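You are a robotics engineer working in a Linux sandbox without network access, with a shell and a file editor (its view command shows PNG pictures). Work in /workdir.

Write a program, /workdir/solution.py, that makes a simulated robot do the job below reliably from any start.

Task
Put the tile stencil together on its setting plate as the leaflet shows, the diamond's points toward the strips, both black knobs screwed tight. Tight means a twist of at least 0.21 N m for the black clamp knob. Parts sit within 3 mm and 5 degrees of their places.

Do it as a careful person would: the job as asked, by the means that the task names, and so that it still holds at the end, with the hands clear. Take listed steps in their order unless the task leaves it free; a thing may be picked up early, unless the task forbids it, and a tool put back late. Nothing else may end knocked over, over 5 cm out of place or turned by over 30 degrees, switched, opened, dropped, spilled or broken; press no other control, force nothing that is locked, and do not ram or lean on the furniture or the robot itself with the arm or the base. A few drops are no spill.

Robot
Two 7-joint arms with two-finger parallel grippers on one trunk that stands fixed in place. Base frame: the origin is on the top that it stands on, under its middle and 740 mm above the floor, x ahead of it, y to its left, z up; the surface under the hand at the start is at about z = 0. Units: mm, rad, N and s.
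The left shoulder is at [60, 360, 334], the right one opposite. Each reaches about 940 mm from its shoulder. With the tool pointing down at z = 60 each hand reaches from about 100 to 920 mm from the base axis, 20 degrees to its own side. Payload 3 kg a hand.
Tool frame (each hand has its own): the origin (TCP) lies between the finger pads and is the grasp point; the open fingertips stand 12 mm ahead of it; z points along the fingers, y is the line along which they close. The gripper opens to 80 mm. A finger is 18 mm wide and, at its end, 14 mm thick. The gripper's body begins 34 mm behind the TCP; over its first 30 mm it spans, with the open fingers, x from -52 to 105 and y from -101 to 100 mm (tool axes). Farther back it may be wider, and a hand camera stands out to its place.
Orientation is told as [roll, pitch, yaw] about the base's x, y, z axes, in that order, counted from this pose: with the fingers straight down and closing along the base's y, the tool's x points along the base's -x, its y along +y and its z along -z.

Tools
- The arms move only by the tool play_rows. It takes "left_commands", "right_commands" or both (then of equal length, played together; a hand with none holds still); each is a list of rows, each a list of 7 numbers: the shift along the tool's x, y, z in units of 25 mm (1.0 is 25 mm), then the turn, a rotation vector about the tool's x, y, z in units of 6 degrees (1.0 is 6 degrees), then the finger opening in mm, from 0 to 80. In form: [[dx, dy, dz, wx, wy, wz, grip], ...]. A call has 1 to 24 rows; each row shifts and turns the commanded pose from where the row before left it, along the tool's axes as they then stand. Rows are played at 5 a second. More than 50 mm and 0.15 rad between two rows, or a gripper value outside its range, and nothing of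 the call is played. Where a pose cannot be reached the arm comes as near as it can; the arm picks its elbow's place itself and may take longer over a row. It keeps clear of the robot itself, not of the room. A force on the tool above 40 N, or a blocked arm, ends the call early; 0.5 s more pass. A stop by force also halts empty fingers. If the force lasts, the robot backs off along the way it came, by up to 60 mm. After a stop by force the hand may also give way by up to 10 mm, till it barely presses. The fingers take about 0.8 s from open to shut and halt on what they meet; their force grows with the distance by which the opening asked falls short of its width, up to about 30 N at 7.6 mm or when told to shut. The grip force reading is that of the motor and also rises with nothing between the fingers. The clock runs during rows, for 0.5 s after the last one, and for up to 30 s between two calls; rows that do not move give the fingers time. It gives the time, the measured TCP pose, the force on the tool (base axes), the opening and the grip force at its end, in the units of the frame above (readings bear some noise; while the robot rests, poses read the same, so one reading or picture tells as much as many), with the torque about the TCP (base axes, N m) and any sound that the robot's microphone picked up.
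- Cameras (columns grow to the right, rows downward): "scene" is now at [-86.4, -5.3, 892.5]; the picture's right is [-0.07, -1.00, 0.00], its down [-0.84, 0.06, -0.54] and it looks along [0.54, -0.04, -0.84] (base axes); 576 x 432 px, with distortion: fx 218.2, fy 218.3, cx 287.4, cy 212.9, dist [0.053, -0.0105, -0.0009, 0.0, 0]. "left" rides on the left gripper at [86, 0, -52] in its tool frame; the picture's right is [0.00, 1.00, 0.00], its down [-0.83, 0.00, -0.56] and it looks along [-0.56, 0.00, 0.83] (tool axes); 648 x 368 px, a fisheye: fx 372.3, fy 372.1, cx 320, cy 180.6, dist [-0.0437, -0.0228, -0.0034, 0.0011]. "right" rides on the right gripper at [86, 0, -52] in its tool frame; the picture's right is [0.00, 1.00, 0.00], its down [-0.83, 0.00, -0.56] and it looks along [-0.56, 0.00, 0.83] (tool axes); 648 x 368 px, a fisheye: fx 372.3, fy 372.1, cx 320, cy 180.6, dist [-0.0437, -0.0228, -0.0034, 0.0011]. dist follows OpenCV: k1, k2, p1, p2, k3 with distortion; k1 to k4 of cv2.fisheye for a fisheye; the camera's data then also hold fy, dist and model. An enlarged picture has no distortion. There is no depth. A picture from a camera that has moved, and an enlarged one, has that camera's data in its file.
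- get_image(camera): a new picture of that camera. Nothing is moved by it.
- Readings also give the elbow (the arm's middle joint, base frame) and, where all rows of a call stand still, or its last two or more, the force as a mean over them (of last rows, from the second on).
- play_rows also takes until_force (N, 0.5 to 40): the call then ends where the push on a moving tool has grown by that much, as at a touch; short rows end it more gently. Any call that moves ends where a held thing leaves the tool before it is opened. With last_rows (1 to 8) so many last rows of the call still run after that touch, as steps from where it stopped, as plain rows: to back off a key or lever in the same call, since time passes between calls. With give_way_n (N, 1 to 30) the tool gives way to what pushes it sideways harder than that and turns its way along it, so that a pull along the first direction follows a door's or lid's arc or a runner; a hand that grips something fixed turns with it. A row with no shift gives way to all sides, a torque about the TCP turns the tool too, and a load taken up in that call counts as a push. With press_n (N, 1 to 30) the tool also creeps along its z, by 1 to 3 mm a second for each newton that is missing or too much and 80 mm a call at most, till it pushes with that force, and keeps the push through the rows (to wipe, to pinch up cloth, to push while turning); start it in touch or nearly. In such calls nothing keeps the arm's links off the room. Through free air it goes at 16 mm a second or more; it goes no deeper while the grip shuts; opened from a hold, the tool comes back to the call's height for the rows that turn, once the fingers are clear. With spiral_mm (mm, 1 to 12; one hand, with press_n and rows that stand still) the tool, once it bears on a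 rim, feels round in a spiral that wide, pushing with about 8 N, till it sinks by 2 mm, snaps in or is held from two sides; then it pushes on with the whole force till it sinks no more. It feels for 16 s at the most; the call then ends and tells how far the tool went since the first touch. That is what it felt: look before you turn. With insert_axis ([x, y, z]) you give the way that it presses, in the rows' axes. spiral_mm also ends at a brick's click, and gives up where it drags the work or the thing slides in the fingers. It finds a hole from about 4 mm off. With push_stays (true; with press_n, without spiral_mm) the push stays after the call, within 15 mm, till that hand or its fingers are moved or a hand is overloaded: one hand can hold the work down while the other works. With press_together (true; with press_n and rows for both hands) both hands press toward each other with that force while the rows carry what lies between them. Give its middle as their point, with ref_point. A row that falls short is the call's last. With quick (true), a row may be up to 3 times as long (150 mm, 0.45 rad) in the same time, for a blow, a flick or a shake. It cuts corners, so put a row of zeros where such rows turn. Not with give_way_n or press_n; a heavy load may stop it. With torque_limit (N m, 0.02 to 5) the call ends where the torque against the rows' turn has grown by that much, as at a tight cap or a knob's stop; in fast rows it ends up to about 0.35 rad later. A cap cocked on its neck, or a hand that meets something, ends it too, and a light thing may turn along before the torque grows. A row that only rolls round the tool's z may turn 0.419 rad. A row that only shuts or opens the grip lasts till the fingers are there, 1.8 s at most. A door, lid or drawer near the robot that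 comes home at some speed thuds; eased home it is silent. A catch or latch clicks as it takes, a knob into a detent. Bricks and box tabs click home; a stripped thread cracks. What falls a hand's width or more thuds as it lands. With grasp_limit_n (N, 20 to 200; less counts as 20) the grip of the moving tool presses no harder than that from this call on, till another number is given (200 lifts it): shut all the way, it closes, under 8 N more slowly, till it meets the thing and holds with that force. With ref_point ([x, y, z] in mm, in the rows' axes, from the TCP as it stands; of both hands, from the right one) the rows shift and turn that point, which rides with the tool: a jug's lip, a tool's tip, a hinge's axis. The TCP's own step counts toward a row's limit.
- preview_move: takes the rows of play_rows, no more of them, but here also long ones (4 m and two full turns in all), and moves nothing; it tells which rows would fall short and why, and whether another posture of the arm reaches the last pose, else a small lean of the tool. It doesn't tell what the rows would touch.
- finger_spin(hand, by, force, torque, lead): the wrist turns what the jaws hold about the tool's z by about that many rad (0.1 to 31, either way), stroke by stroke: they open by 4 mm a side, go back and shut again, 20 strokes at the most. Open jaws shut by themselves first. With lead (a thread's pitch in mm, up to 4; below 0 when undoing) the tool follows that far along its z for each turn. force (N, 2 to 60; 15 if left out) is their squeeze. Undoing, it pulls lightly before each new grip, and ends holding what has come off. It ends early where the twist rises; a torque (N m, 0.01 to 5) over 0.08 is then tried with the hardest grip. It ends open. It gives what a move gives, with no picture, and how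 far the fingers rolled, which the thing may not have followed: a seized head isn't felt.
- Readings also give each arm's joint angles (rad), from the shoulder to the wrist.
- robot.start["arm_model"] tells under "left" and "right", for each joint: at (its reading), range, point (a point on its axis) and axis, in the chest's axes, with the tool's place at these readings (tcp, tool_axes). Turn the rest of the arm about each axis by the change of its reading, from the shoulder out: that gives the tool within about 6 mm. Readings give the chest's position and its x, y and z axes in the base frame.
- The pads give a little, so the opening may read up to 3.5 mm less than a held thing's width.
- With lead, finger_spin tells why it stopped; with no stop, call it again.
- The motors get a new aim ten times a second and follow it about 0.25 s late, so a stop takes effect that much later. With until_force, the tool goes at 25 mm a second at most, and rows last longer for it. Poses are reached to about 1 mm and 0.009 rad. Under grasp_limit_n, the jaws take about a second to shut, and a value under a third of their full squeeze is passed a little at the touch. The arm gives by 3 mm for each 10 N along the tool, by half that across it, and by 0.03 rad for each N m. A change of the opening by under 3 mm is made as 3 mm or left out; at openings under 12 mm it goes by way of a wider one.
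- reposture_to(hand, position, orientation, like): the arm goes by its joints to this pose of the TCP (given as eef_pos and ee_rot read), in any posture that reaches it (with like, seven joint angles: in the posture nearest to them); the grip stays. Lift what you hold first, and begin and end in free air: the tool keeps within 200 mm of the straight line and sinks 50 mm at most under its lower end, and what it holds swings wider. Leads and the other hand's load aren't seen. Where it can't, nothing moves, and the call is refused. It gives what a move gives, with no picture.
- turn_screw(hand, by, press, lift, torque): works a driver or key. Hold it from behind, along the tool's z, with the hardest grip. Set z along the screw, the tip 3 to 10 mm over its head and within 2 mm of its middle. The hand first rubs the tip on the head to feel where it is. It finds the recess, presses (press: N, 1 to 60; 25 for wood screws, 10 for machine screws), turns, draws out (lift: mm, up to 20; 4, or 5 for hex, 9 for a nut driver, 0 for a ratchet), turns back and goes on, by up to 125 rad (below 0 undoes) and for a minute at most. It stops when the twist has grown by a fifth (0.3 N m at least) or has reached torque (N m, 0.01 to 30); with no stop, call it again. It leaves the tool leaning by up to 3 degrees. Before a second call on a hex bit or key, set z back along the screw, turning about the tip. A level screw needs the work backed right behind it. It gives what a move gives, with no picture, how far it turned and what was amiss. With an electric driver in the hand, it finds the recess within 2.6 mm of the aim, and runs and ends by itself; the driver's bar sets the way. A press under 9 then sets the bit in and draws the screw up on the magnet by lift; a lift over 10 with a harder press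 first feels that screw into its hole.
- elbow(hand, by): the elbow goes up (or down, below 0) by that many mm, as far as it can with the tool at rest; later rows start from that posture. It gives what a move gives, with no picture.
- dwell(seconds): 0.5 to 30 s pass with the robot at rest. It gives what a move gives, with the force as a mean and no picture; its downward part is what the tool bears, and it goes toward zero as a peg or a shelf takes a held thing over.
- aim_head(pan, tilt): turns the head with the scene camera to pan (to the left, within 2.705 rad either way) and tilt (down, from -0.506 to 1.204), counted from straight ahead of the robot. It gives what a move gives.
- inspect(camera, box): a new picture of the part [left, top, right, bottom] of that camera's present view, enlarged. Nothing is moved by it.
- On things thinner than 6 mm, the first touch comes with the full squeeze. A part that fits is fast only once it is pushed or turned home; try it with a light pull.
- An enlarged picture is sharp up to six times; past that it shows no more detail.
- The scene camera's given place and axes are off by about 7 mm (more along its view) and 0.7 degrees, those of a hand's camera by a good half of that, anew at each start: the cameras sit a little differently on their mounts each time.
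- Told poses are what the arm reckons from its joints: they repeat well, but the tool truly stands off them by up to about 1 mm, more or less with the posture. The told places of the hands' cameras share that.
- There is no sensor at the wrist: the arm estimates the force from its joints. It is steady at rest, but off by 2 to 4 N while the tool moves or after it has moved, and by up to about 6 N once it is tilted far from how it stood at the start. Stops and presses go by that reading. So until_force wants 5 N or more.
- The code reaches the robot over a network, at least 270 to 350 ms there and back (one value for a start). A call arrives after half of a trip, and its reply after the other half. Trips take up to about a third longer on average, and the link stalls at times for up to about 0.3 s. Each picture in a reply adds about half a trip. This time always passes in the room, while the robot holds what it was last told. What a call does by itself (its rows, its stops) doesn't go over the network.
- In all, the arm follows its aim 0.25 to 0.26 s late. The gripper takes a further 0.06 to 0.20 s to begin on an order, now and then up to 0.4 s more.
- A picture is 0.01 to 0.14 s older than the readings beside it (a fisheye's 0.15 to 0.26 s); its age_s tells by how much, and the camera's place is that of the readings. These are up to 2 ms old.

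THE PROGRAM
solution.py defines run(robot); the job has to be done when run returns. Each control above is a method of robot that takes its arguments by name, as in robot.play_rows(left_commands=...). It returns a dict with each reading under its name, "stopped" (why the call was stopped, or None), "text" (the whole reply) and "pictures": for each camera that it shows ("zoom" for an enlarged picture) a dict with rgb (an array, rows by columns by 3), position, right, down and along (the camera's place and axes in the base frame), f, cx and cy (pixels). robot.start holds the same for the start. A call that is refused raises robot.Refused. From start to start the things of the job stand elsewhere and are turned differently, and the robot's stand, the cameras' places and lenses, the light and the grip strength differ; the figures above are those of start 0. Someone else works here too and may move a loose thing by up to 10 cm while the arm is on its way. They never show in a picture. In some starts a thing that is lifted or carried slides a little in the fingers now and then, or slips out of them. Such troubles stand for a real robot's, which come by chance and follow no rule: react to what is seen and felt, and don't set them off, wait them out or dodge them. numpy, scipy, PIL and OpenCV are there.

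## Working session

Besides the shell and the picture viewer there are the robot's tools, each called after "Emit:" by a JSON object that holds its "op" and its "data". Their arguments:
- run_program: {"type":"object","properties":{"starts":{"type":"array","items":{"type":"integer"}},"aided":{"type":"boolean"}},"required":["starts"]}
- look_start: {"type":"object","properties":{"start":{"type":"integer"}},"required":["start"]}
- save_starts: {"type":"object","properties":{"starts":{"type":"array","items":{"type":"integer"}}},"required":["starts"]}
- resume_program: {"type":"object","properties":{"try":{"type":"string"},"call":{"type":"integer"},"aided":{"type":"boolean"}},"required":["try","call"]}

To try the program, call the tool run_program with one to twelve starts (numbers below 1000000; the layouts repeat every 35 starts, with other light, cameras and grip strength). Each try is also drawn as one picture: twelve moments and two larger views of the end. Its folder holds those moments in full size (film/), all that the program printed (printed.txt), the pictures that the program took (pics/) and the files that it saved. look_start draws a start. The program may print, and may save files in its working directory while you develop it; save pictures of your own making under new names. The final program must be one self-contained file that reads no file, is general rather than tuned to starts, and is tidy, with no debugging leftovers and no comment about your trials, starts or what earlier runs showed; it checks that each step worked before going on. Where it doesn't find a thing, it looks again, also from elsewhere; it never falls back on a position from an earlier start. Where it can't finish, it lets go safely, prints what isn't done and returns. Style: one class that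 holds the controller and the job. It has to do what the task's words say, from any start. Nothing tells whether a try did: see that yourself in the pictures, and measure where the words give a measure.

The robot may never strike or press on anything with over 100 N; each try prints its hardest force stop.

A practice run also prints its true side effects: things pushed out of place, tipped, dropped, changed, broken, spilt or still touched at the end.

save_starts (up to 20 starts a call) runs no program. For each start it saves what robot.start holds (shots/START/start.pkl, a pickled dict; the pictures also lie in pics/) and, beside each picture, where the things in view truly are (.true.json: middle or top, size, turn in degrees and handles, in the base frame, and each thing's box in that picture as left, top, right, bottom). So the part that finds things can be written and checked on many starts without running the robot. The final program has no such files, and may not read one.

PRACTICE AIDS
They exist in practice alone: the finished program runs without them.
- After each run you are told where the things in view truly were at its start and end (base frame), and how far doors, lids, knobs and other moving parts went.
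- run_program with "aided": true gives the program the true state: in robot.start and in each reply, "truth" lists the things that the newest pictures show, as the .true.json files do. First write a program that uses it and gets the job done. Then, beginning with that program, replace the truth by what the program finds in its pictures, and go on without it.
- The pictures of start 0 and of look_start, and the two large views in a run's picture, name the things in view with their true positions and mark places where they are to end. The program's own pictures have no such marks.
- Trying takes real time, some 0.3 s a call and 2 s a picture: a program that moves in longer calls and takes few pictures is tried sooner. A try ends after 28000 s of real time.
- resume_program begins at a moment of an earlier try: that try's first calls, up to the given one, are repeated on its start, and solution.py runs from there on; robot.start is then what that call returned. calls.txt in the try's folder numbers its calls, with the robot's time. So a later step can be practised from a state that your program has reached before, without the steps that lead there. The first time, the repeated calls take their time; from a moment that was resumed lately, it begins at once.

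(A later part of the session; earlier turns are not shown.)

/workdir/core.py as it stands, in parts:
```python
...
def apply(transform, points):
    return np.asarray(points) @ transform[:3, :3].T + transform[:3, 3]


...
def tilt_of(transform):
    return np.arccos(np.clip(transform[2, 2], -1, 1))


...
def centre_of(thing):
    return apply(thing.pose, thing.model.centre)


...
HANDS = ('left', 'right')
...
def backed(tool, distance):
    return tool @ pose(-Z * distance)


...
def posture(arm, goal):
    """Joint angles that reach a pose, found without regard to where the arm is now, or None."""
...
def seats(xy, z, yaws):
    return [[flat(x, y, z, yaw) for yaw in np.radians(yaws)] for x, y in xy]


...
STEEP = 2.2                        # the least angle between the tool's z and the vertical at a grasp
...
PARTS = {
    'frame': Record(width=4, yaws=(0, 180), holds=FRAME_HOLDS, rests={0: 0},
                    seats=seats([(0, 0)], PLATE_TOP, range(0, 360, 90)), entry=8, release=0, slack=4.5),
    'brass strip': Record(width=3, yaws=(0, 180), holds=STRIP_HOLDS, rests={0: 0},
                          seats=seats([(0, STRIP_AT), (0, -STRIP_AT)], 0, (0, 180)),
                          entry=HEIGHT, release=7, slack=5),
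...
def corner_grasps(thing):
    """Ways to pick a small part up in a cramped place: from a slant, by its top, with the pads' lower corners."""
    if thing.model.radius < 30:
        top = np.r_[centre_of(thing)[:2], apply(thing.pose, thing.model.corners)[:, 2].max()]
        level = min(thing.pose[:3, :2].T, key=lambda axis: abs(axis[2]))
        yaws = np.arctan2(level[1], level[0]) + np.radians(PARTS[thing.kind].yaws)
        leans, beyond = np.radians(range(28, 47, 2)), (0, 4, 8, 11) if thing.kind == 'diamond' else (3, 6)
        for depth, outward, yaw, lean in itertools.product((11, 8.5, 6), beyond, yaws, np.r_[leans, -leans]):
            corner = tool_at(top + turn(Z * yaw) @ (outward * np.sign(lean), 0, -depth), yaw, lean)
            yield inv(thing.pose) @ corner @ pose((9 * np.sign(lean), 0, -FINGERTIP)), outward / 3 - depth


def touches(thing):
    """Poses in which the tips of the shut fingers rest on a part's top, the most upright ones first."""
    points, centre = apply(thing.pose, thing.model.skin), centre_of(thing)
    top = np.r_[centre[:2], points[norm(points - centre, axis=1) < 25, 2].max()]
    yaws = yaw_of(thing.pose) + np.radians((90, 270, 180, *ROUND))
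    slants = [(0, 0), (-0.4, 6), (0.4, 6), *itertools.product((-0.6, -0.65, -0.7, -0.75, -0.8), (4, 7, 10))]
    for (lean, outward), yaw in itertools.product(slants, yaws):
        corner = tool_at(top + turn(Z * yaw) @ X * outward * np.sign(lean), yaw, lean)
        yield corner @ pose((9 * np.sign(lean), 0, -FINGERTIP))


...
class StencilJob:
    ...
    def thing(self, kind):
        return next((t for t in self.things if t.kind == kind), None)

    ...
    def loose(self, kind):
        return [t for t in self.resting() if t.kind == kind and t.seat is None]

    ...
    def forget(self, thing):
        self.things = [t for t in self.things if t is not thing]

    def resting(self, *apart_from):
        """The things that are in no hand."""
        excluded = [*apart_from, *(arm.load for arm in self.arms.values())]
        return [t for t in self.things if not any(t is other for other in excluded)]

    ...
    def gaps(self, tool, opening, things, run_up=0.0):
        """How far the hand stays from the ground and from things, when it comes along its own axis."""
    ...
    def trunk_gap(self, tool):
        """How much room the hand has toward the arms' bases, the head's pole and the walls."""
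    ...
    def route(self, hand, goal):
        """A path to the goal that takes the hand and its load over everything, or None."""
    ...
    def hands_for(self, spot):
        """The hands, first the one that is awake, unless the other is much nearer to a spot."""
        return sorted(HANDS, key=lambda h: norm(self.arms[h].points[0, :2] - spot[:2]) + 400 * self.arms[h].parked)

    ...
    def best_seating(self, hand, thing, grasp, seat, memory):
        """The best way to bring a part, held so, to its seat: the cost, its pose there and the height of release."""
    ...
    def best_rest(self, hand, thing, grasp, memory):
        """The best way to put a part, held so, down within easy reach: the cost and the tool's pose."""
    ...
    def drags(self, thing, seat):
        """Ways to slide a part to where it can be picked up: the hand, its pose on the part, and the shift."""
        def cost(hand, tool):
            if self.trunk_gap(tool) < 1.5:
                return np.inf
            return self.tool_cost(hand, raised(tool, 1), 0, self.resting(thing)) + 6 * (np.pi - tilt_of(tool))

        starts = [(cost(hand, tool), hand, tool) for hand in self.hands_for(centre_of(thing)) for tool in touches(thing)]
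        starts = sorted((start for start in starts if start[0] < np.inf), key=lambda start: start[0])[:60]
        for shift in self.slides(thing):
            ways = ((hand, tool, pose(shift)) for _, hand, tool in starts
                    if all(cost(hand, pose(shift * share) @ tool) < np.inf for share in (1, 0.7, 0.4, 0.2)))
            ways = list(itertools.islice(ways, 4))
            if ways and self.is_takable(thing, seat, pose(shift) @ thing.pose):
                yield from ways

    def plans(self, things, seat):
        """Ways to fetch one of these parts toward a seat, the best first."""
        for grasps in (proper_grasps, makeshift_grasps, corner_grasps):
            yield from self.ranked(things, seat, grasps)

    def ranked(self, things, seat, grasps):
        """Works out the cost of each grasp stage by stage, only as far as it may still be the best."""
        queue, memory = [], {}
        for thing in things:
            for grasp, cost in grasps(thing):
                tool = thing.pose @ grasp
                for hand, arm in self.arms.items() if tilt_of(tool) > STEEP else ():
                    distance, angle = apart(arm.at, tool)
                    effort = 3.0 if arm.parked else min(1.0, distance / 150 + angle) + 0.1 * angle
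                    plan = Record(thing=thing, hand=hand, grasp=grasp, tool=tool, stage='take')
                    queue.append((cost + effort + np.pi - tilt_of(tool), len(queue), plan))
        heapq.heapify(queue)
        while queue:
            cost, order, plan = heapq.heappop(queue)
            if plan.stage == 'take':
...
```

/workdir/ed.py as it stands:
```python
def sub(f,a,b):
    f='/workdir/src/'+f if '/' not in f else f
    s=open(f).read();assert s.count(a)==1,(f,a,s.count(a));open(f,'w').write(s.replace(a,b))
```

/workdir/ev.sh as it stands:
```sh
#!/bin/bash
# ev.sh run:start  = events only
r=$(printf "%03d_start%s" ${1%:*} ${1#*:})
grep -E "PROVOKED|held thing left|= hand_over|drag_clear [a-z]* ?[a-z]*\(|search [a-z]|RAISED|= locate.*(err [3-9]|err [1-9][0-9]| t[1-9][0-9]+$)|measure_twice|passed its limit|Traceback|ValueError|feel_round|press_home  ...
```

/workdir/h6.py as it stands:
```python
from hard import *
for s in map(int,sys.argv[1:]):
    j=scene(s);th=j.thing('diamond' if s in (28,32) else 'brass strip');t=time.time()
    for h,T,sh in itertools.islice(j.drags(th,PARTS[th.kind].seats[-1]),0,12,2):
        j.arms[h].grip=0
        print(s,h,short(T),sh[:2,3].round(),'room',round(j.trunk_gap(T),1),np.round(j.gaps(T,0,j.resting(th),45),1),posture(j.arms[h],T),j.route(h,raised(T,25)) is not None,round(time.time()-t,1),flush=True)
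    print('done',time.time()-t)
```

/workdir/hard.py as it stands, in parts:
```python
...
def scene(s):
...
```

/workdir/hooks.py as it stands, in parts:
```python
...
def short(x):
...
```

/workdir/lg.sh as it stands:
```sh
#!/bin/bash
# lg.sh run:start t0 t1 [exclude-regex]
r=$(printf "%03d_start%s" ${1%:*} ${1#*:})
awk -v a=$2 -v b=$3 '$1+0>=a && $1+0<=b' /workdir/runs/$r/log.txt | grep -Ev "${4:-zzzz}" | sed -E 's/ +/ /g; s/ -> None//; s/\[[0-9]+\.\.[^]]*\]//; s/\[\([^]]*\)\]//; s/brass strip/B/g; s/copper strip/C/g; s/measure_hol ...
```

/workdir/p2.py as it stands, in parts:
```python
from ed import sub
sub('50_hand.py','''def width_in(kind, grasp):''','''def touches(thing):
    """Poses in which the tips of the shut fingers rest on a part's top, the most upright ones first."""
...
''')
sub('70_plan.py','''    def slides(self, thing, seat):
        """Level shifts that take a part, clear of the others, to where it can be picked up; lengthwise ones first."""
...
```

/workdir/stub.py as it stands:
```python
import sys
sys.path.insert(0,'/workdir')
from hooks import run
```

```bash
cd /workdir && export OMP_NUM_THREADS=1 OPENBLAS_NUM_THREADS=1 && cat > p3.py <<'EOF'
from ed import sub
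sub('50_hand.py','''        leans, beyond = np.radians(range(28, 47, 2)), (0, 4, 8, 11) if thing.kind == 'diamond' else (3, 6)
        for depth, outward, yaw, lean in itertools.product((11, 8.5, 6), beyond, yaws, np.r_[leans, -leans]):
''','''        leans = np.radians(np.r_[-46:-27:2, 48:65:2])
        beyond = (0, 4, 8, 11) if thing.kind == 'diamond' else (3, 6)
        for depth, outward, yaw, lean in itertools.product((11, 8.5, 6), beyond, yaws, leans):
''')
sub('50_hand.py','''    slants = [(0, 0), (-0.4, 6), (0.4, 6), *itertools.product((-0.6, -0.65, -0.7, -0.75, -0.8), (4, 7, 10))]
''','''    slants = [(0, 0), (-0.4, 6), (0.4, 6), *itertools.product((-0.6, -0.65, -0.7, -0.75, -0.8, 1, 1.07), (4, 8))]
''')
sub('70_plan.py',"self.arms.items() if tilt_of(tool) > STEEP else ():","self.arms.items() if tilt_of(tool) > STEEP or grasps is corner_grasps else ():")
sub('70_plan.py',"""        starts = [(cost(hand, tool), hand, tool) for hand in self.hands_for(centre_of(thing)) for tool in touches(thing)]
""","""        starts = [(cost(hand, tool), hand, tool) for tool in touches(thing) for hand in HANDS]
""")
EOF
python3 p3.py && ./build.sh && awk 'length>120' core.py; (timeout 100 python3 h6.py 28 > o1.txt &  timeout 100 python3 h6.py 32 > o2.txt; wait); cat o1.txt o2.txt; cat > h8.py <<'EOF'
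from hard import *
j=scene(32);th=j.thing('diamond');seat=PARTS['diamond'].seats[-1]
for p in itertools.islice(j.plans([th],seat),4):
    j.arms[p.hand].grip=49
    print(p.hand,short(p.tool),'room',round(j.trunk_gap(p.tool),1),np.round(j.gaps(p.tool,49,j.resting(),45),1),np.round(apply(p.tool,np.array([(9,0,12),(-9,0,12)])),0).tolist(),j.route(p.hand,backed(p.tool,45)) is not None, j.best_seating(p.hand,th,p.grasp,seat,{})[0::2], short(j.best_rest(p.hand,th,p.grasp,{})[1]))
for s in (26,33):
  j=scene(s)
  for k in ('brass strip','copper strip'):
    th=j.loose(k)[0];seat=PARTS[k].seats[-1]
    for p in itertools.islice(j.plans([th],seat),3):
        print(s,k,p.hand,short(p.tool),short(p.grasp),'room',round(j.trunk_gap(backed(p.tool,45)),1),posture(j.arms[p.hand],p.tool),j.route(p.hand,backed(p.tool,45)) is not None)
    j.things.remove(th) if 0 else j.forget(th)
EOF
timeout 100 python3 h8.py
```

```text
28 right (179.8,-334.1,36.1 y-162.0 t122.7) [-3. 50.] room 6.9 [4.1 5.8] [ 0.27  0.32 -0.    2.85 -0.05  0.97 -0.  ] True 1.1
28 right (180.2,-336.5,36.1 y-177.0 t122.7) [-3. 50.] room 6.3 [4.1 6.3] [ 0.11  0.32  0.01  2.85  0.07  0.97 -0.  ] True 1.1
28 right (179.8,-334.1,36.1 y-162.0 t122.7) [-4. 75.] room 6.9 [4.1 5.8] [ 0.27  0.32 -0.    2.85 -0.05  0.97 -0.  ] True 1.9
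28 right (180.2,-336.5,36.1 y-177.0 t122.7) [-4. 75.] room 6.3 [4.1 6.3] [ 0.11  0.32  0.01  2.85  0.07  0.97 -0.  ] True 1.9
28 right (179.8,-334.1,36.1 y-162.0 t122.7) [ -5. 105.] room 6.9 [4.1 5.8] [ 0.27  0.32 -0.    2.85 -0.05  0.97 -0.  ] True 3.5
28 right (180.2,-336.5,36.1 y-177.0 t122.7) [ -5. 105.] room 6.3 [4.1 6.3] [ 0.11  0.32  0.01  2.85  0.07  0.97 -0.  ] True 3.5
done 3.485670566558838
32 right (177.5,-393.4,44.7 y162.0 t118.7) [-41. -63.] room 14.2 [8.2 8.2] [-0.3   0.33  0.    2.81  0.02  1.06  0.  ] True 21.1
32 right (173.5,-399.6,44.7 y132.0 t118.7) [-41. -63.] room 6.1 [16.  12.8] [-0.63  0.32  0.02  2.84  0.23  1.04  0.  ] True 21.1
32 right (177.5,-393.4,44.7 y162.0 t118.7) [-57. -88.] room 14.2 [8.2 8.2] [-0.3   0.33  0.    2.81  0.02  1.06  0.  ] True 22.9
32 right (173.5,-399.6,44.7 y132.0 t118.7) [-57. -88.] room 6.1 [16.  12.8] [-0.63  0.32  0.02  2.84  0.23  1.04  0.  ] True 22.9
32 right (177.5,-393.4,44.7 y162.0 t118.7) [-15. -48.] room 14.2 [8.2 8.2] [-0.3   0.33  0.    2.81  0.02  1.06  0.  ] True 28.3
32 right (175.9,-396.7,44.7 y147.0 t118.7) [-15. -48.] room 10.7 [8.2 8.2] [-0.46  0.33  0.01  2.82  0.12  1.06  0.  ] True 28.4
done 28.371901512145996
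right (173.7,-386.9,36.3 y-168.0 t120.0) room 1.3 [1.3 4. ] [[159.0, -390.0, 38.0], [168.0, -388.0, 22.0]] True (np.float64(1.381922356653508), 15.9375) (368.3,-314.7,32.9 y-135.0 t150.0)
right (170.2,-387.7,38.6 y-168.0 t118.0) room 1.4 [1.3 8. ] [[156.0, -391.0, 41.0], [164.0, -389.0, 25.0]] True (inf, 0) (366.7,-316.3,29.4 y-135.0 t152.0)
right (177.1,-386.2,36.5 y-168.0 t122.0) room 1.2 [3.7 3.5] [[162.0, -389.0, 38.0], [172.0, -387.0, 22.0]] True (np.float64(1.3309565140403634), 12.75) (368.2,-314.8,36.4 y-135.0 t148.0)
left (173.7,-386.9,36.3 y-168.0 t120.0) room 1.3 [1.3 4. ] [[159.0, -390.0, 38.0], [168.0, -388.0, 22.0]] True (np.float64(1.3470671611176335), 16.203125) (397.7,-315.3,32.9 y45.0 t150.0)
26 brass strip left (198.0,470.3,35.8 y-90.0 t135.0) (55.3,0.0,23.8 y180.0 t135.0) room 45.7 [-1.01  0.21  0.05  2.91  0.58  0.8   0.03] True
26 brass strip left (198.0,469.6,36.5 y-90.0 t142.5) (54.6,0.0,24.5 y180.0 t142.5) room 40.8 [-0.94  0.13  0.05  2.99  0.66  0.67  0.03] True
26 brass strip left (198.0,469.6,36.5 y90.0 t142.5) (54.6,-0.0,24.5 y-0.0 t142.5) room 40.8 [-0.94  0.13  0.05  2.99  0.66  0.67 -3.11] True
26 copper strip left (253.0,416.4,34.4 y-90.0 t142.5) (1.4,0.0,22.4 y180.0 t142.5) room 22.3 [-0.6   0.15  0.06  2.97  1.    0.66  0.04] True
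26 copper strip left (253.0,470.3,35.8 y-90.0 t135.0) (55.3,0.0,23.8 y180.0 t135.0) room 45.7 [-0.88  0.24  0.06  2.82  0.7   0.83  0.09] True
26 copper strip left (253.0,468.8,37.0 y-90.0 t150.0) (53.8,0.0,25.0 y180.0 t150.0) room 54.4 [-0.7   0.12  0.05  2.95  0.83  0.56  0.11] True
33 brass strip left (198.0,470.3,35.8 y-90.0 t135.0) (55.3,0.0,23.8 y180.0 t135.0) room 45.7 [-1.01  0.21  0.05  2.91  0.58  0.8   0.03] True
33 brass strip left (198.0,469.6,36.5 y-90.0 t142.5) (54.6,0.0,24.5 y180.0 t142.5) room 40.8 [-0.94  0.13  0.05  2.99  0.66  0.67  0.03] True
33 brass strip left (198.0,469.6,36.5 y90.0 t142.5) (54.6,-0.0,24.5 y-0.0 t142.5) room 40.8 [-0.94  0.13  0.05  2.99  0.66  0.67 -3.11] True
33 copper strip left (253.0,416.4,34.4 y-90.0 t142.5) (1.4,0.0,22.4 y180.0 t142.5) room 22.3 [-0.6   0.15  0.06  2.97  1.    0.66  0.04] True
33 copper strip left (253.0,470.3,35.8 y-90.0 t135.0) (55.3,0.0,23.8 y180.0 t135.0) room 45.7 [-0.88  0.24  0.06  2.82  0.7   0.83  0.09] True
33 copper strip left (253.0,468.8,37.0 y-90.0 t150.0) (53.8,0.0,25.0 y180.0 t150.0) room 54.4 [-0.7   0.12  0.05  2.95  0.83  0.56  0.11] True
```

```bash
cd /workdir && cat prov.json; cp stub.py solution.py; cp core.py old/core_043.py
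```

```text
{}
```

Emit:
{"op": "run_program", "data": {"starts": [26,28,30,32]}}

```text
start 26: the program ran to its end; ended at 1141 s after 437 calls; force stops 0; side effects: none; picture: runs/043_start26/film.png
truly, at the start (base frame, mm): setting plate middle [363.0, 139.0, 19.0], turned -179.0 degrees; stencil frame middle [419.0, -192.0, 31.0], turned -14.0 degrees; copper strip middle [253.0, 415.0, 23.0], turned -90.0 degrees; brass strip middle [363.0, 415.0, 23.0], turned -90.0 degrees; copper strip middle [308.0, 415.0, 23.0], turned -90.0 degrees; brass ring middle [151.0, -123.0, 23.0], turned 120.0 degrees; brass ring middle [230.0, -105.0, 23.0], turned 118.0 degrees; brass ring middle [187.0, 30.0, 23.0], turned -173.0 degrees; brass ring middle [111.0, -50.0, 11.0], turned -28.0 degrees; copper diamond middle [220.0, -261.0, 23.0], turned 105.0 degrees; stencil handle middle [428.0, 415.0, 37.0], turned -90.0 degrees; black clamp knob middle [155.0, -228.0, 22.0], turned -18.0 degrees; black clamp knob middle [98.0, -204.0, 10.0], turned 58.0 degrees; stencil leaflet middle [592.0, 159.0, 133.0], turned -92.0 degrees; stencil ware board middle [303.0, 150.0, 10.0], turned -90.0 degrees
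truly, at the end (base frame, mm): setting plate middle [363.0, 139.0, 19.0], turned -179.0 degrees; stencil frame middle [363.0, 139.0, 37.0], turned 91.0 degrees; brass strip middle [387.0, 140.0, 29.0], turned 91.0 degrees; copper strip middle [363.0, 115.0, 29.0], turned -179.0 degrees; brass strip middle [339.0, 139.0, 29.0], turned -89.0 degrees; copper strip middle [362.0, 163.0, 29.0], turned -179.0 degrees; brass ring middle [316.0, 90.0, 29.0], turned 128.0 degrees; brass ring middle [314.0, 187.0, 29.0], turned 141.0 degrees; brass ring middle [410.0, 188.0, 29.0], turned -155.0 degrees; brass ring middle [412.0, 93.0, 29.0], turned 166.0 degrees; copper diamond middle [363.0, 140.0, 29.0], turned 136.0 degrees; stencil handle middle [362.0, 140.0, 65.0], turned 91.0 degrees; black clamp knob middle [361.0, 227.0, 53.0], turned 84.0 degrees; black clamp knob middle [364.0, 51.0, 53.0], turned 135.0 degrees

start 28: the program ran to its end; ended at 1178 s after 454 calls; force stops 0; side effects: none; picture: runs/043_start28/film.png
truly, at the start (base frame, mm): setting plate middle [395.0, 110.0, 19.0], turned 89.0 degrees; stencil frame middle [484.0, -300.0, 31.0], turned 84.0 degrees; brass strip middle [248.0, 315.0, 23.0], turned -90.0 degrees; copper strip middle [303.0, 315.0, 23.0], turned -90.0 degrees; brass strip middle [413.0, 315.0, 23.0], turned -90.0 degrees; copper strip middle [358.0, 315.0, 23.0], turned -90.0 degrees; brass ring middle [303.0, -199.0, 23.0], turned -48.0 degrees; brass ring middle [146.0, -210.0, 11.0], turned -75.0 degrees; brass ring middle [239.0, -97.0, 23.0], turned 25.0 degrees; brass ring middle [231.0, -192.0, 23.0], turned -90.0 degrees; copper diamond middle [171.0, -337.0, 11.0], turned -87.0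 degrees; stencil handle middle [555.0, 324.0, 34.0], turned -18.0 degrees; black clamp knob middle [201.0, -282.0, 22.0], turned -141.0 degrees; black clamp knob middle [322.0, -290.0, 22.0], turned 172.0 degrees; stencil leaflet middle [635.0, 50.0, 133.0], turned -90.0 degrees; stencil ware board middle [353.0, 50.0, 10.0], turned -90.0 degrees
truly, at the end (base frame, mm): setting plate middle [394.0, 110.0, 19.0], turned 89.0 degrees; stencil frame middle [394.0, 110.0, 37.0], turned 89.0 degrees; brass strip middle [418.0, 110.0, 29.0], turned -91.0 degrees; copper strip middle [394.0, 134.0, 29.0], turned -1.0 degrees; brass strip middle [370.0, 111.0, 29.0], turned -91.0 degrees; copper strip middle [394.0, 86.0, 29.0], turned 179.0 degrees; brass ring middle [444.0, 158.0, 29.0], turned -82.0 degrees; brass ring middle [442.0, 61.0, 29.0], turned -60.0 degrees; brass ring middle [347.0, 160.0, 29.0], turned 25.0 degrees; brass ring middle [345.0, 63.0, 29.0], turned -131.0 degrees; copper diamond middle [395.0, 111.0, 29.0], turned -45.0 degrees; stencil handle middle [393.0, 111.0, 65.0], turned 89.0 degrees; black clamp knob middle [393.0, 22.0, 53.0], turned -21.0 degrees; black clamp knob middle [395.0, 198.0, 53.0], turned 153.0 degrees

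start 30: the program ran to its end; ended at 1180 s after 441 calls; force stops 0; side effects: none; picture: runs/043_start30/film.png
truly, at the start (base frame, mm): setting plate middle [329.0, 169.0, 19.0], turned -108.0 degrees; stencil frame middle [487.0, -194.0, 31.0], turned 138.0 degrees; brass strip middle [248.0, 415.0, 23.0], turned -90.0 degrees; copper strip middle [303.0, 415.0, 23.0], turned -90.0 degrees; brass strip middle [413.0, 415.0, 23.0], turned -90.0 degrees; copper strip middle [358.0, 415.0, 23.0], turned -90.0 degrees; brass ring middle [303.0, -20.0, 23.0], turned -90.0 degrees; brass ring middle [239.0, -119.0, 23.0], turned -134.0 degrees; brass ring middle [152.0, -93.0, 11.0], turned -47.0 degrees; brass ring middle [178.0, -10.0, 19.0], turned 16.0 degrees; copper diamond middle [164.0, -275.0, 11.0], turned 127.0 degrees; stencil handle middle [478.0, 415.0, 37.0], turned -90.0 degrees; black clamp knob middle [224.0, -280.0, 11.0], turned -168.0 degrees; black clamp knob middle [171.0, -198.0, 10.0], turned 100.0 degrees; stencil leaflet middle [635.0, 150.0, 133.0], turned -90.0 degrees; stencil ware board middle [353.0, 150.0, 10.0], turned -90.0 degrees
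truly, at the end (base frame, mm): setting plate middle [329.0, 170.0, 19.0], turned -108.0 degrees; stencil frame middle [329.0, 170.0, 37.0], turned -109.0 degrees; brass strip middle [352.0, 162.0, 29.0], turned 71.0 degrees; copper strip middle [321.0, 147.0, 29.0], turned 162.0 degrees; brass strip middle [306.0, 177.0, 29.0], turned -109.0 degrees; copper strip middle [337.0, 192.0, 29.0], turned -18.0 degrees; brass ring middle [360.0, 109.0, 29.0], turned -51.0 degrees; brass ring middle [268.0, 139.0, 29.0], turned -149.0 degrees; brass ring middle [390.0, 200.0, 29.0], turned -50.0 degrees; brass ring middle [298.0, 231.0, 29.0], turned -45.0 degrees; copper diamond middle [329.0, 169.0, 29.0], turned 117.0 degrees; stencil handle middle [329.0, 170.0, 65.0], turned -108.0 degrees; black clamp knob middle [301.0, 86.0, 53.0], turned -33.0 degrees; black clamp knob middle [357.0, 253.0, 53.0], turned 57.0 degrees

start 32: the program ran to its end; ended at 2323 s after 1257 calls; force stops 0; side effects: none; picture: runs/043_start32/film.png
truly, at the start (base frame, mm): setting plate middle [396.0, -50.0, 19.0], turned 179.0 degrees; stencil frame middle [451.0, -378.0, 31.0], turned -165.0 degrees; brass strip middle [248.0, 265.0, 23.0], turned -90.0 degrees; copper strip middle [303.0, 265.0, 23.0], turned -90.0 degrees; brass strip middle [413.0, 265.0, 23.0], turned -90.0 degrees; copper strip middle [358.0, 265.0, 23.0], turned -90.0 degrees; brass ring middle [162.0, -130.0, 11.0], turned -170.0 degrees; brass ring middle [154.0, -267.0, 11.0], turned -21.0 degrees; brass ring middle [231.0, -170.0, 23.0], turned -90.0 degrees; brass ring middle [249.0, -255.0, 23.0], turned -95.0 degrees; stencil handle middle [478.0, 265.0, 37.0],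 turned -90.0 degrees; black clamp knob middle [315.0, -236.0, 22.0], turned 120.0 degrees; stencil leaflet middle [639.0, 30.0, 133.0], turned -92.0 degrees; stencil ware board middle [353.0, 0.0, 10.0], turned -90.0 degrees
truly, at the end (base frame, mm): setting plate middle [396.0, -50.0, 19.0], turned 179.0 degrees; stencil frame middle [397.0, -49.0, 37.0], turned -91.0 degrees; brass strip middle [421.0, -50.0, 29.0], turned -91.0 degrees; copper strip middle [397.0, -25.0, 29.0], turned -1.0 degrees; brass strip middle [373.0, -49.0, 29.0], turned -91.0 degrees; copper strip middle [396.0, -73.0, 29.0], turned 179.0 degrees; brass ring middle [348.0, -97.0, 29.0], turned -167.0 degrees; brass ring middle [444.0, -98.0, 29.0], turned 98.0 degrees; brass ring middle [349.0, 0.0, 29.0], turned -119.0 degrees; brass ring middle [446.0, -1.0, 29.0], turned 17.0 degrees; copper diamond middle [121.0, -444.0, 15.0], turned 98.0 degrees; stencil handle middle [478.0, 265.0, 37.0], turned -90.0 degrees; black clamp knob middle [315.0, -236.0, 22.0], turned 120.0 degrees; black clamp knob middle [190.0, -430.0, 11.0], turned -6.0 degrees
Setback: found no way to look at the diamond
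Setback: found no diamond
Setback: found no diamond
Setback: found no diamond
Setback: found no diamond
Setback: found no diamond
Setback: found no diamond
Setback: found no diamond
Setback: found no diamond
Setback: found no diamond
Setback: found no diamond
Setback: found no diamond
Setback: found no diamond
Setback: found no diamond
Setback: found no diamond
Not done: 1 x diamond
Not done: 1 x handle
Not done: 2 x knob
```

```bash
cd /workdir; cp core.py solution.py; grep -h finger_spin runs/043_start30/log.txt | cut -c1-200; for s in 26 28 30; do W=130 ./ev.sh 43:$s | head -12; echo; done; t=$(grep -n "install diamond" runs/043_start32/log.txt | head -1 | awk -F: '{print $2}' | awk '{print $1}'); echo $t; W=190 ./lg.sh 43:32 $t 1100 | head -75
```

```text
 728.3     # 398 finger_spin None |  [('fingers rolled', 19.722), ('strokes', 7)]
 792.2     # 399 finger_spin None |  [('fingers rolled', 15.359), ('strokes', 6)]
 853.9     # 400 finger_spin None |  [('fingers rolled', 6.72), ('strokes', 6)]
 914.2     # 401 finger_spin the twist at the wrist rose to the torque asked for |  [('fingers rolled', 1.623), ('strokes', 4)]
1004.4     # 429 finger_spin None |  [('fingers rolled', 20.595), ('strokes', 7)]
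1068.4     # 430 finger_spin None |  [('fingers rolled', 15.708), ('strokes', 6)]
1130.0     # 431 finger_spin the twist at the wrist rose to the torque asked for |  [('fingers rolled', 2.478), ('strokes', 3)]

 618 drag_clear diamond(171,-336,0 y2 t0) [4..(0,0,0 y-45 t0)]
 649 measure_twice score 0.58 (170,-288,-0 y5 t0)


537.1
 537.1 travel left (410.1,-64.2,121.1 y134.0 t147.2) -> True 
 537.1 look left -> view66 call 297 q[ 0.99 0.37 -0.04 2.52 0.23 -0.32 -0.09] F[0.5, 1.3, 1.2] 
 537.1 mb view66 -> True frame(395.3,-47.8,18.3 y89.1 t0.3) n1 met 0.65 col 0.94 sh 0.34 
 537.1 measure_in_seat ring(442.6,-96.4,33.3 y67.2 t0.2)  view66 -> there True h-0.3 tw0.0 scores 0.65 0.83 0.82 0.83 0.23 0.15 sh0.55 
 537.1 = confirm -> True 
 537.1 install diamond 
 537.1 examine diamond 
 550.9 travel left (236.4,-372.4,74.2 y-168.1 t120.0) -> True 
 550.9 look left -> view67 call 300 q[1.01 1.32 0.23 0.78 0.78 1.46 1.05] F[1.5, -2.5, -0.8] 
 550.9 locate diamond(173.9,-385.5,15.7 y-78.1 t89.7) view67
 550.9 sightings diamond(173.9,-385.5,15.7 y-78.1 t89.7) view67 25 ->  score 0.67 (173.8,-385.9,13.5 y-78.6 t90.1) sh0.76 
 550.9 = locate diamond(153.3,-390.0,15.7 y-78.6 t89.9) 
 550.9 sightings knob(189.4,-427.0,1.3 y91.4 t14.0) view67 15 ->  score 0.94 (190.4,-426.7,2.1 y83.9 t13.3) sh0.71 
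 550.9 observe knob(189.4,-427.0,1.3 y91.4 t14.0) view67 knob(190.1,-427.1,1.1 y88.9 t13.3) 
 550.9 = examine -> diamond(153.3,-390.0,15.7 y-78.6 t89.9) [9.4s]
 550.9 approach diamond(153.3,-390.0,15.7 y-78.6 t89.9) 
 550.9 # 301 preview left hand would fall short: row 3 (row 3: the arm would meet the robot's body; short by 14.0 mm and 0.0 rad; another posture of the arm reaches the last pose)
 550.9 travel left (212.0,-378.2,59.0 y-168.6 t120.0)  -> False 
 550.9 # 302 preview left hand would fall short: row 3 (row 3: the arm would meet the robot's body; short by 18.0 mm and 0.0 rad; another posture of the arm reaches the last pose)
 550.9 travel left (209.3,-378.8,60.0 y-168.6 t118.0)  -> False 
 550.9 # 303 preview left hand would fall short: row 3 (row 3: the arm would meet the robot's body; short by 14.0 mm and 0.0 rad; another posture of the arm reaches the last pose)
 550.9 travel left (212.0,-378.2,61.5 y-168.6 t120.0)  -> False 
 550.9 # 304 preview left hand would fall short: row 3 (row 3: the arm would meet the robot's body; short by 13.0 mm and 0.0 rad; another posture of the arm reaches the last pose)
 550.9 travel left (213.2,-378.0,60.0 y-168.6 t118.0)  -> False 
 581.1 # 311 preview right hand would fall short: row 14 (row 14: the arm would meet the robot's body; short by 15.0 mm and 0.0 rad; another posture of the arm reaches the last pose)
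 581.1 travel right (212.0,-378.2,59.0 y-168.6 t120.0)  -> False 
 595.4 # 318 preview left hand would fall short: row 22 (row 22: the arm would meet the robot's body; short by 11.0 mm and 0.0 rad; another posture of the arm reaches the last pose)
 595.4 travel left (214.7,-377.7,60.6 y-168.6 t122.0)  -> False 
 609.2 # 325 preview right hand would fall short: row 14 (row 14: the arm would meet the robot's body; short by 17.0 mm and 0.0 rad; another posture of the arm reaches the last pose)
 609.2 travel right (209.3,-378.8,60.0 y-168.6 t118.0)  -> False 
 622.9 # 332 preview left hand would fall short: row 22 (row 22: the arm would meet the robot's body; short by 8.0 mm and 0.0 rad; another posture of the arm reaches the last pose)
 622.9 travel left (214.7,-377.7,63.1 y-168.6 t122.0)  -> False 
 622.9 # 333 preview left hand would fall short: row 22 (row 22: the arm would meet the robot's body; short by 8.0 mm and 0.0 rad; another posture of the arm reaches the last pose)
 622.9 travel left (215.9,-377.4,61.5 y-168.6 t120.0)  -> False 
 622.9 # 334 preview left hand would fall short: row 22 (row 22: the arm would meet the robot's body; short by 8.0 mm and 0.0 rad; another posture of the arm reaches the last pose)
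 622.9 travel left (215.9,-377.4,59.0 y-168.6 t120.0)  -> False 
 637.6 # 341 preview right hand would fall short: row 14 (row 14: the arm would meet the robot's body; short by 11.0 mm and 0.0 rad; another posture of the arm reaches the last pose)
 637.6 travel right (212.0,-378.2,61.5 y-168.6 t120.0)  -> False 
 651.5 # 348 preview left hand would fall short: row 22 (row 22: the arm would meet the robot's body; short by 7.0 mm and 0.0 rad; another posture of the arm reaches the last pose)
 651.5 travel left (217.1,-377.2,60.0 y-168.6 t118.0)  -> False 
 651.5 # 349 preview left hand would fall short: row 22 (row 22: the arm would meet the robot's body; short by 4.0 mm and 0.0 rad; another posture of the arm reaches the last pose)
 651.5 travel left (217.6,-377.1,63.1 y-168.6 t122.0)  -> False 
 665.6 # 356 preview right hand would fall short: row 14 (row 14: the arm would meet the robot's body; short by 13.0 mm and 0.0 rad; another posture of the arm reaches the last pose)
 665.6 travel right (213.2,-378.0,60.0 y-168.6 t118.0)  -> False 
 679.5 # 363 preview left hand would fall short: row 22 (row 22: the arm would meet the robot's body; short by 7.0 mm and 0.0 rad; another posture of the arm reaches the last pose)
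 679.5 travel left (218.9,-376.9,61.5 y-168.6 t120.0)  -> False 
 679.5 # 364 preview left hand would fall short: row 22 (row 22: the arm would meet the robot's body; short by 8.0 mm and 0.0 rad; another posture of the arm reaches the last pose)
 679.5 travel left (216.3,-377.4,64.6 y-168.6 t124.0)  -> False 
 679.5 # 365 preview left hand would fall short: row 22 (row 22: the arm would meet the robot's body; short by 7.0 mm and 0.0 rad; another posture of the arm reaches the last pose)
 679.5 travel left (220.1,-376.6,60.0 y-168.6 t118.0)  -> False 
 694.0 # 372 preview right hand would fall short: row 14 (row 14: the arm would meet the robot's body; short by 10.0 mm and 0.0 rad; another posture of the arm reaches the last pose)
 694.0 travel right (214.7,-377.7,60.6 y-168.6 t122.0)  -> False 
 694.0 # 373 preview right hand would fall short: row 14 (row 14: the arm would meet the robot's body; short by 8.0 mm and 0.0 rad; another posture of the arm reaches the last pose)
 694.0 travel right (215.9,-377.4,61.5 y-168.6 t120.0)  -> False 
 694.0 # 374 preview right hand would fall short: row 14 (row 14: the arm would meet the robot's body; short by 8.0 mm and 0.0 rad; another posture of the arm reaches the last pose)
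 694.0 travel right (215.9,-377.4,59.0 y-168.6 t120.0)  -> False 
 694.0 # 375 preview right hand would fall short: row 14 (row 14: the arm would meet the robot's body; short by 10.0 mm and 0.0 rad; another posture of the arm reaches the last pose)
 694.0 travel right (214.7,-377.7,63.1 y-168.6 t122.0)  -> False 
 709.2 # 382 preview right hand would fall short: row 14 (row 14: the arm would meet the robot's body; short by 8.0 mm and 0.0 rad; another posture of the arm reaches the last pose)
 709.2 travel right (217.1,-377.2,60.0 y-168.6 t118.0)  -> False 
 709.2 # 383 preview right hand would fall short: row 14 (row 14: the arm would meet the robot's body; short by 6.0 mm and 0.0 rad; another posture of the arm reaches the last pose)
 709.2 travel right (218.9,-376.9,61.5 y-168.6 t120.0)  -> False 
 709.2 # 384 preview right hand would fall short: row 14 (row 14: the arm would meet the robot's body; short by 6.0 mm and 0.0 rad; another posture of the arm reaches the last pose)
 709.2 travel right (217.6,-377.1,63.1 y-168.6 t122.0)  -> False 
 709.2 drag_clear diamond(153.3,-390.0,15.7 y-78.6 t89.9) 
 709.2 # 385 preview right hand would fall short: row 16 (row 16: the arm would meet the robot's body; short by 83.0 mm and 0.0 rad; another posture of the arm reaches the last pose)
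 709.2 travel right (177.6,-392.4,69.9 y161.4 t118.7)  -> False 
 745.1 travel right (175.9,-395.7,69.9 y146.4 t118.7)  -> True 
 745.1 # 388 play_rows stopped in row 14 (right hand): the force on the tool changed by as much as was asked; the commanded pose now | 
 748.6 feel right (175.9,-395.7,36.9 y146.4 t118.7) 6.00 -> 7.48 at(175.0,-395.1,44.3 y146.0 t118.6) F[1.2, -0.9, 4.2] 
 755.5 install diamond 
 755.5 examine diamond 
 755.5 travel right (122.7,-537.6,69.9 y105.0 t129.0) -> False 
 755.5 travel right (100.0,-460.4,114.4 y111.7 t180.0) -> False 
 755.5 travel right (91.1,-469.2,114.4 y157.5 t180.0) -> False 
```

```bash
cd /workdir && W=150 ./lg.sh 43:32 755 960 | awk 'NR<8 || NR>24' | head -48; W=150 ./lg.sh 43:28 600 700 | head -40
```

```text
 755.5 install diamond 
 755.5 examine diamond 
 755.5 travel right (122.7,-537.6,69.9 y105.0 t129.0) -> False 
 755.5 travel right (100.0,-460.4,114.4 y111.7 t180.0) -> False 
 755.5 travel right (91.1,-469.2,114.4 y157.5 t180.0) -> False 
 755.5 travel right (112.5,-460.7,114.4 y65.9 t180.0) -> False 
 755.5 travel right (91.2,-481.7,114.4 y-156.6 t180.0) -> False 
 755.5 travel right (122.7,-537.6,69.9 y105.0 t129.0) -> False 
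 755.5 travel right (100.0,-460.4,114.4 y111.7 t180.0) -> False 
 755.5 travel right (91.1,-469.2,114.4 y157.5 t180.0) -> False 
 755.5 travel right (112.5,-460.7,114.4 y65.9 t180.0) -> False 
 755.5 travel right (91.2,-481.7,114.4 y-156.6 t180.0) -> False 
 755.5 travel right (121.0,-469.8,114.4 y20.0 t180.0) -> False 
 755.5 travel right (120.4,-482.3,114.4 y-25.8 t180.0) -> False 
 755.5 travel right (111.3,-490.5,114.4 y-70.7 t180.0) -> False 
 755.5 travel right (89.5,-434.0,105.3 y111.7 t162.8) -> False 
 755.5 travel right (64.8,-458.3,105.3 y157.5 t162.8) -> False 
 755.5 travel right (124.2,-434.7,105.3 y65.9 t162.8) -> False 
 755.5 travel right (65.1,-493.0,105.3 y-156.6 t162.8) -> False 
 755.5 travel right (147.8,-460.1,105.3 y20.0 t162.8) -> False 
 755.5 travel right (146.0,-494.7,105.3 y-25.8 t162.8) -> False 
 755.5 travel right (120.7,-517.3,105.3 y-70.7 t162.8) -> False 
 755.5 travel right (118.3,-506.2,110.0 y111.7 t151.4) -> False 
 755.5 travel right (136.7,-488.0,110.0 y157.5 t151.4) -> False 
 755.5 travel right (92.4,-505.7,110.0 y65.9 t151.4) -> False 
 755.5 travel right (136.5,-462.1,110.0 y-156.6 t151.4) -> False 
 755.5 travel right (74.7,-486.7,110.0 y20.0 t151.4) -> False 
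 755.5 travel right (76.0,-460.8,110.0 y-25.8 t151.4) -> False 
 755.5 travel right (95.0,-443.9,110.0 y-70.7 t151.4) -> False 
 755.5 travel left (122.7,-537.6,69.9 y105.0 t129.0) -> False 
 755.5 travel left (105.1,-459.3,114.4 y93.1 t180.0) -> False 
 755.5 travel left (116.8,-463.5,114.4 y47.3 t180.0) -> False 
 755.5 travel left (93.9,-464.8,114.4 y139.0 t180.0) -> False 
 755.5 travel left (122.0,-474.9,114.4 y1.5 t180.0) -> False 
 755.5 travel left (90.0,-476.7,114.4 y-175.2 t180.0) -> False 
 755.5 travel left (95.8,-487.7,114.4 y-129.3 t180.0) -> False 
 755.5 travel left (107.5,-491.3,114.4 y-84.5 t180.0) -> False 
 755.5 travel left (103.5,-430.9,105.3 y93.1 t162.8) -> False 
 755.5 travel left (136.1,-442.6,105.3 y47.3 t162.8) -> False 
 755.5 travel left (72.4,-446.1,105.3 y139.0 t162.8) -> False 
 755.5 travel left (150.5,-474.2,105.3 y1.5 t162.8) -> False 
 755.5 travel left (61.6,-479.0,105.3 y-175.2 t162.8) -> False 
 755.5 travel left (77.7,-509.7,105.3 y-129.3 t162.8) -> False 
 755.5 travel left (110.2,-519.6,105.3 y-84.5 t162.8) -> False 
 755.5 travel left (107.8,-508.5,110.0 y93.1 t151.4) -> False 
 755.5 travel left (83.4,-499.8,110.0 y47.3 t151.4) -> False 
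 755.5 travel left (131.1,-497.1,110.0 y139.0 t151.4) -> False 
 755.5 travel left (72.7,-476.2,110.0 y1.5 t151.4) -> False 
 618.8 travel left (199.8,-297.5,101.0 y53.5 t162.8) -> True 
 618.8 look left -> view74 call 325 q[ 0.89 0.69 0.47 1.88 -0.1 0.46 -0.89] F[1.4, 0.2, -1.4] 
 618.8 locate diamond(173.4,-333.4,0.4 y3.7 t1.0) view74
 618.8 sightings diamond(173.4,-333.4,0.4 y3.7 t1.0) view74 25 ->  score 0.83 (171.0,-337.2,-1.0 y2.8 t0.3) sh0.78 
 618.8 = locate diamond(171.8,-336.1,0.0 y2.8 t0.3) 
 618.8 sightings knob(202.1,-282.2,11.9 y-59.2 t0.4) view74 15 ->  score 1.00 (201.9,-280.9,12.2 y-52.0 t0.4) sh0.69 
 618.8 observe knob(202.1,-282.2,11.9 y-59.2 t0.4) view74 knob(201.8,-281.0,12.0 y-131.4 t0.4) 
 618.8 = examine -> diamond(171.8,-336.1,0.0 y2.8 t0.3) [8.3s]
 618.8 approach diamond(171.8,-336.1,0.0 y2.8 t0.3) 
 618.8 drag_clear diamond(171.8,-336.1,0.0 y2.8 t0.3) 
 633.0 travel left (179.5,-333.5,62.1 y17.8 t142.8)  -> True 
 633.0 # 329 play_rows stopped in row 13 (left hand): the force on the tool changed by as much as was asked; the commanded pose now l | 
 636.6 feel left (179.5,-333.5,29.1 y17.8 t142.8) 6.00 -> 7.78 at(179.3,-333.9,36.9 y17.9 t142.8) F[2.3, -0.4, 2.7] 
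 641.1 install diamond 
 641.1 examine diamond 
 643.7 travel left (210.8,-283.6,88.9 y2.6 t149.9) -> True 
 643.7 look left -> view75 call 334 q[ 0.92 0.8 0.38 1.63 0.29 0.94 -2.08] F[-0.9, -0.1, -2.9] 
 643.7 locate diamond(169.4,-286.1,0.0 y2.8 t0.3) view75
 643.7 sightings diamond(169.4,-286.1,0.0 y2.8 t0.3) view75 25 ->  score 0.32 (166.9,-287.0,-1.7 y-3.6 t2.0) sh0.25 
 643.7 sightings diamond(169.4,-286.1,0.0 y2.8 t0.3) view75 130 ->  score 0.32 (166.9,-287.0,-1.7 y-3.6 t2.0) sh0.25 [1.1s]
 643.7 travel right (153.5,-296.4,108.0 y-145.7 t180.0) -> False 
 643.7 travel right (164.0,-303.1,108.0 y-99.9 t180.0) -> False 
 643.7 travel right (151.0,-284.1,108.0 y168.4 t180.0) -> False 
 643.7 travel right (176.2,-300.3,108.0 y-54.1 t180.0) -> False 
 643.7 travel right (158.1,-273.8,108.0 y122.6 t180.0) -> False 
 643.7 travel right (170.4,-271.7,108.0 y76.7 t180.0) -> False 
 643.7 travel right (130.0,-312.4,98.9 y-145.7 t162.8) -> False 
 643.7 travel right (159.1,-331.2,98.9 y-99.9 t162.8) -> False 
 643.7 travel right (123.1,-278.4,98.9 y168.4 t162.8) -> False 
 643.7 travel right (192.9,-323.4,98.9 y-54.1 t162.8) -> False 
 643.7 travel right (142.8,-249.8,98.9 y122.6 t162.8) -> False 
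 643.7 travel right (177.0,-244.0,98.9 y76.7 t162.8) -> False 
 643.7 travel right (194.2,-268.6,103.6 y-145.7 t151.4) -> False 
 643.7 travel right (172.5,-254.6,103.6 y-99.9 t151.4) -> False 
 643.7 travel right (199.3,-294.0,103.6 y168.4 t151.4) -> False 
 643.7 travel right (147.2,-260.4,103.6 y-54.1 t151.4) -> False 
 643.7 travel right (184.7,-315.4,103.6 y122.6 t151.4) -> False 
 643.7 travel right (159.1,-319.7,103.6 y76.7 t151.4) -> False 
 643.7 travel right (138.5,-304.9,103.6 y31.9 t151.4) -> False 
 643.7 travel left (164.1,-271.5,108.0 y99.4 t180.0) -> False 
```

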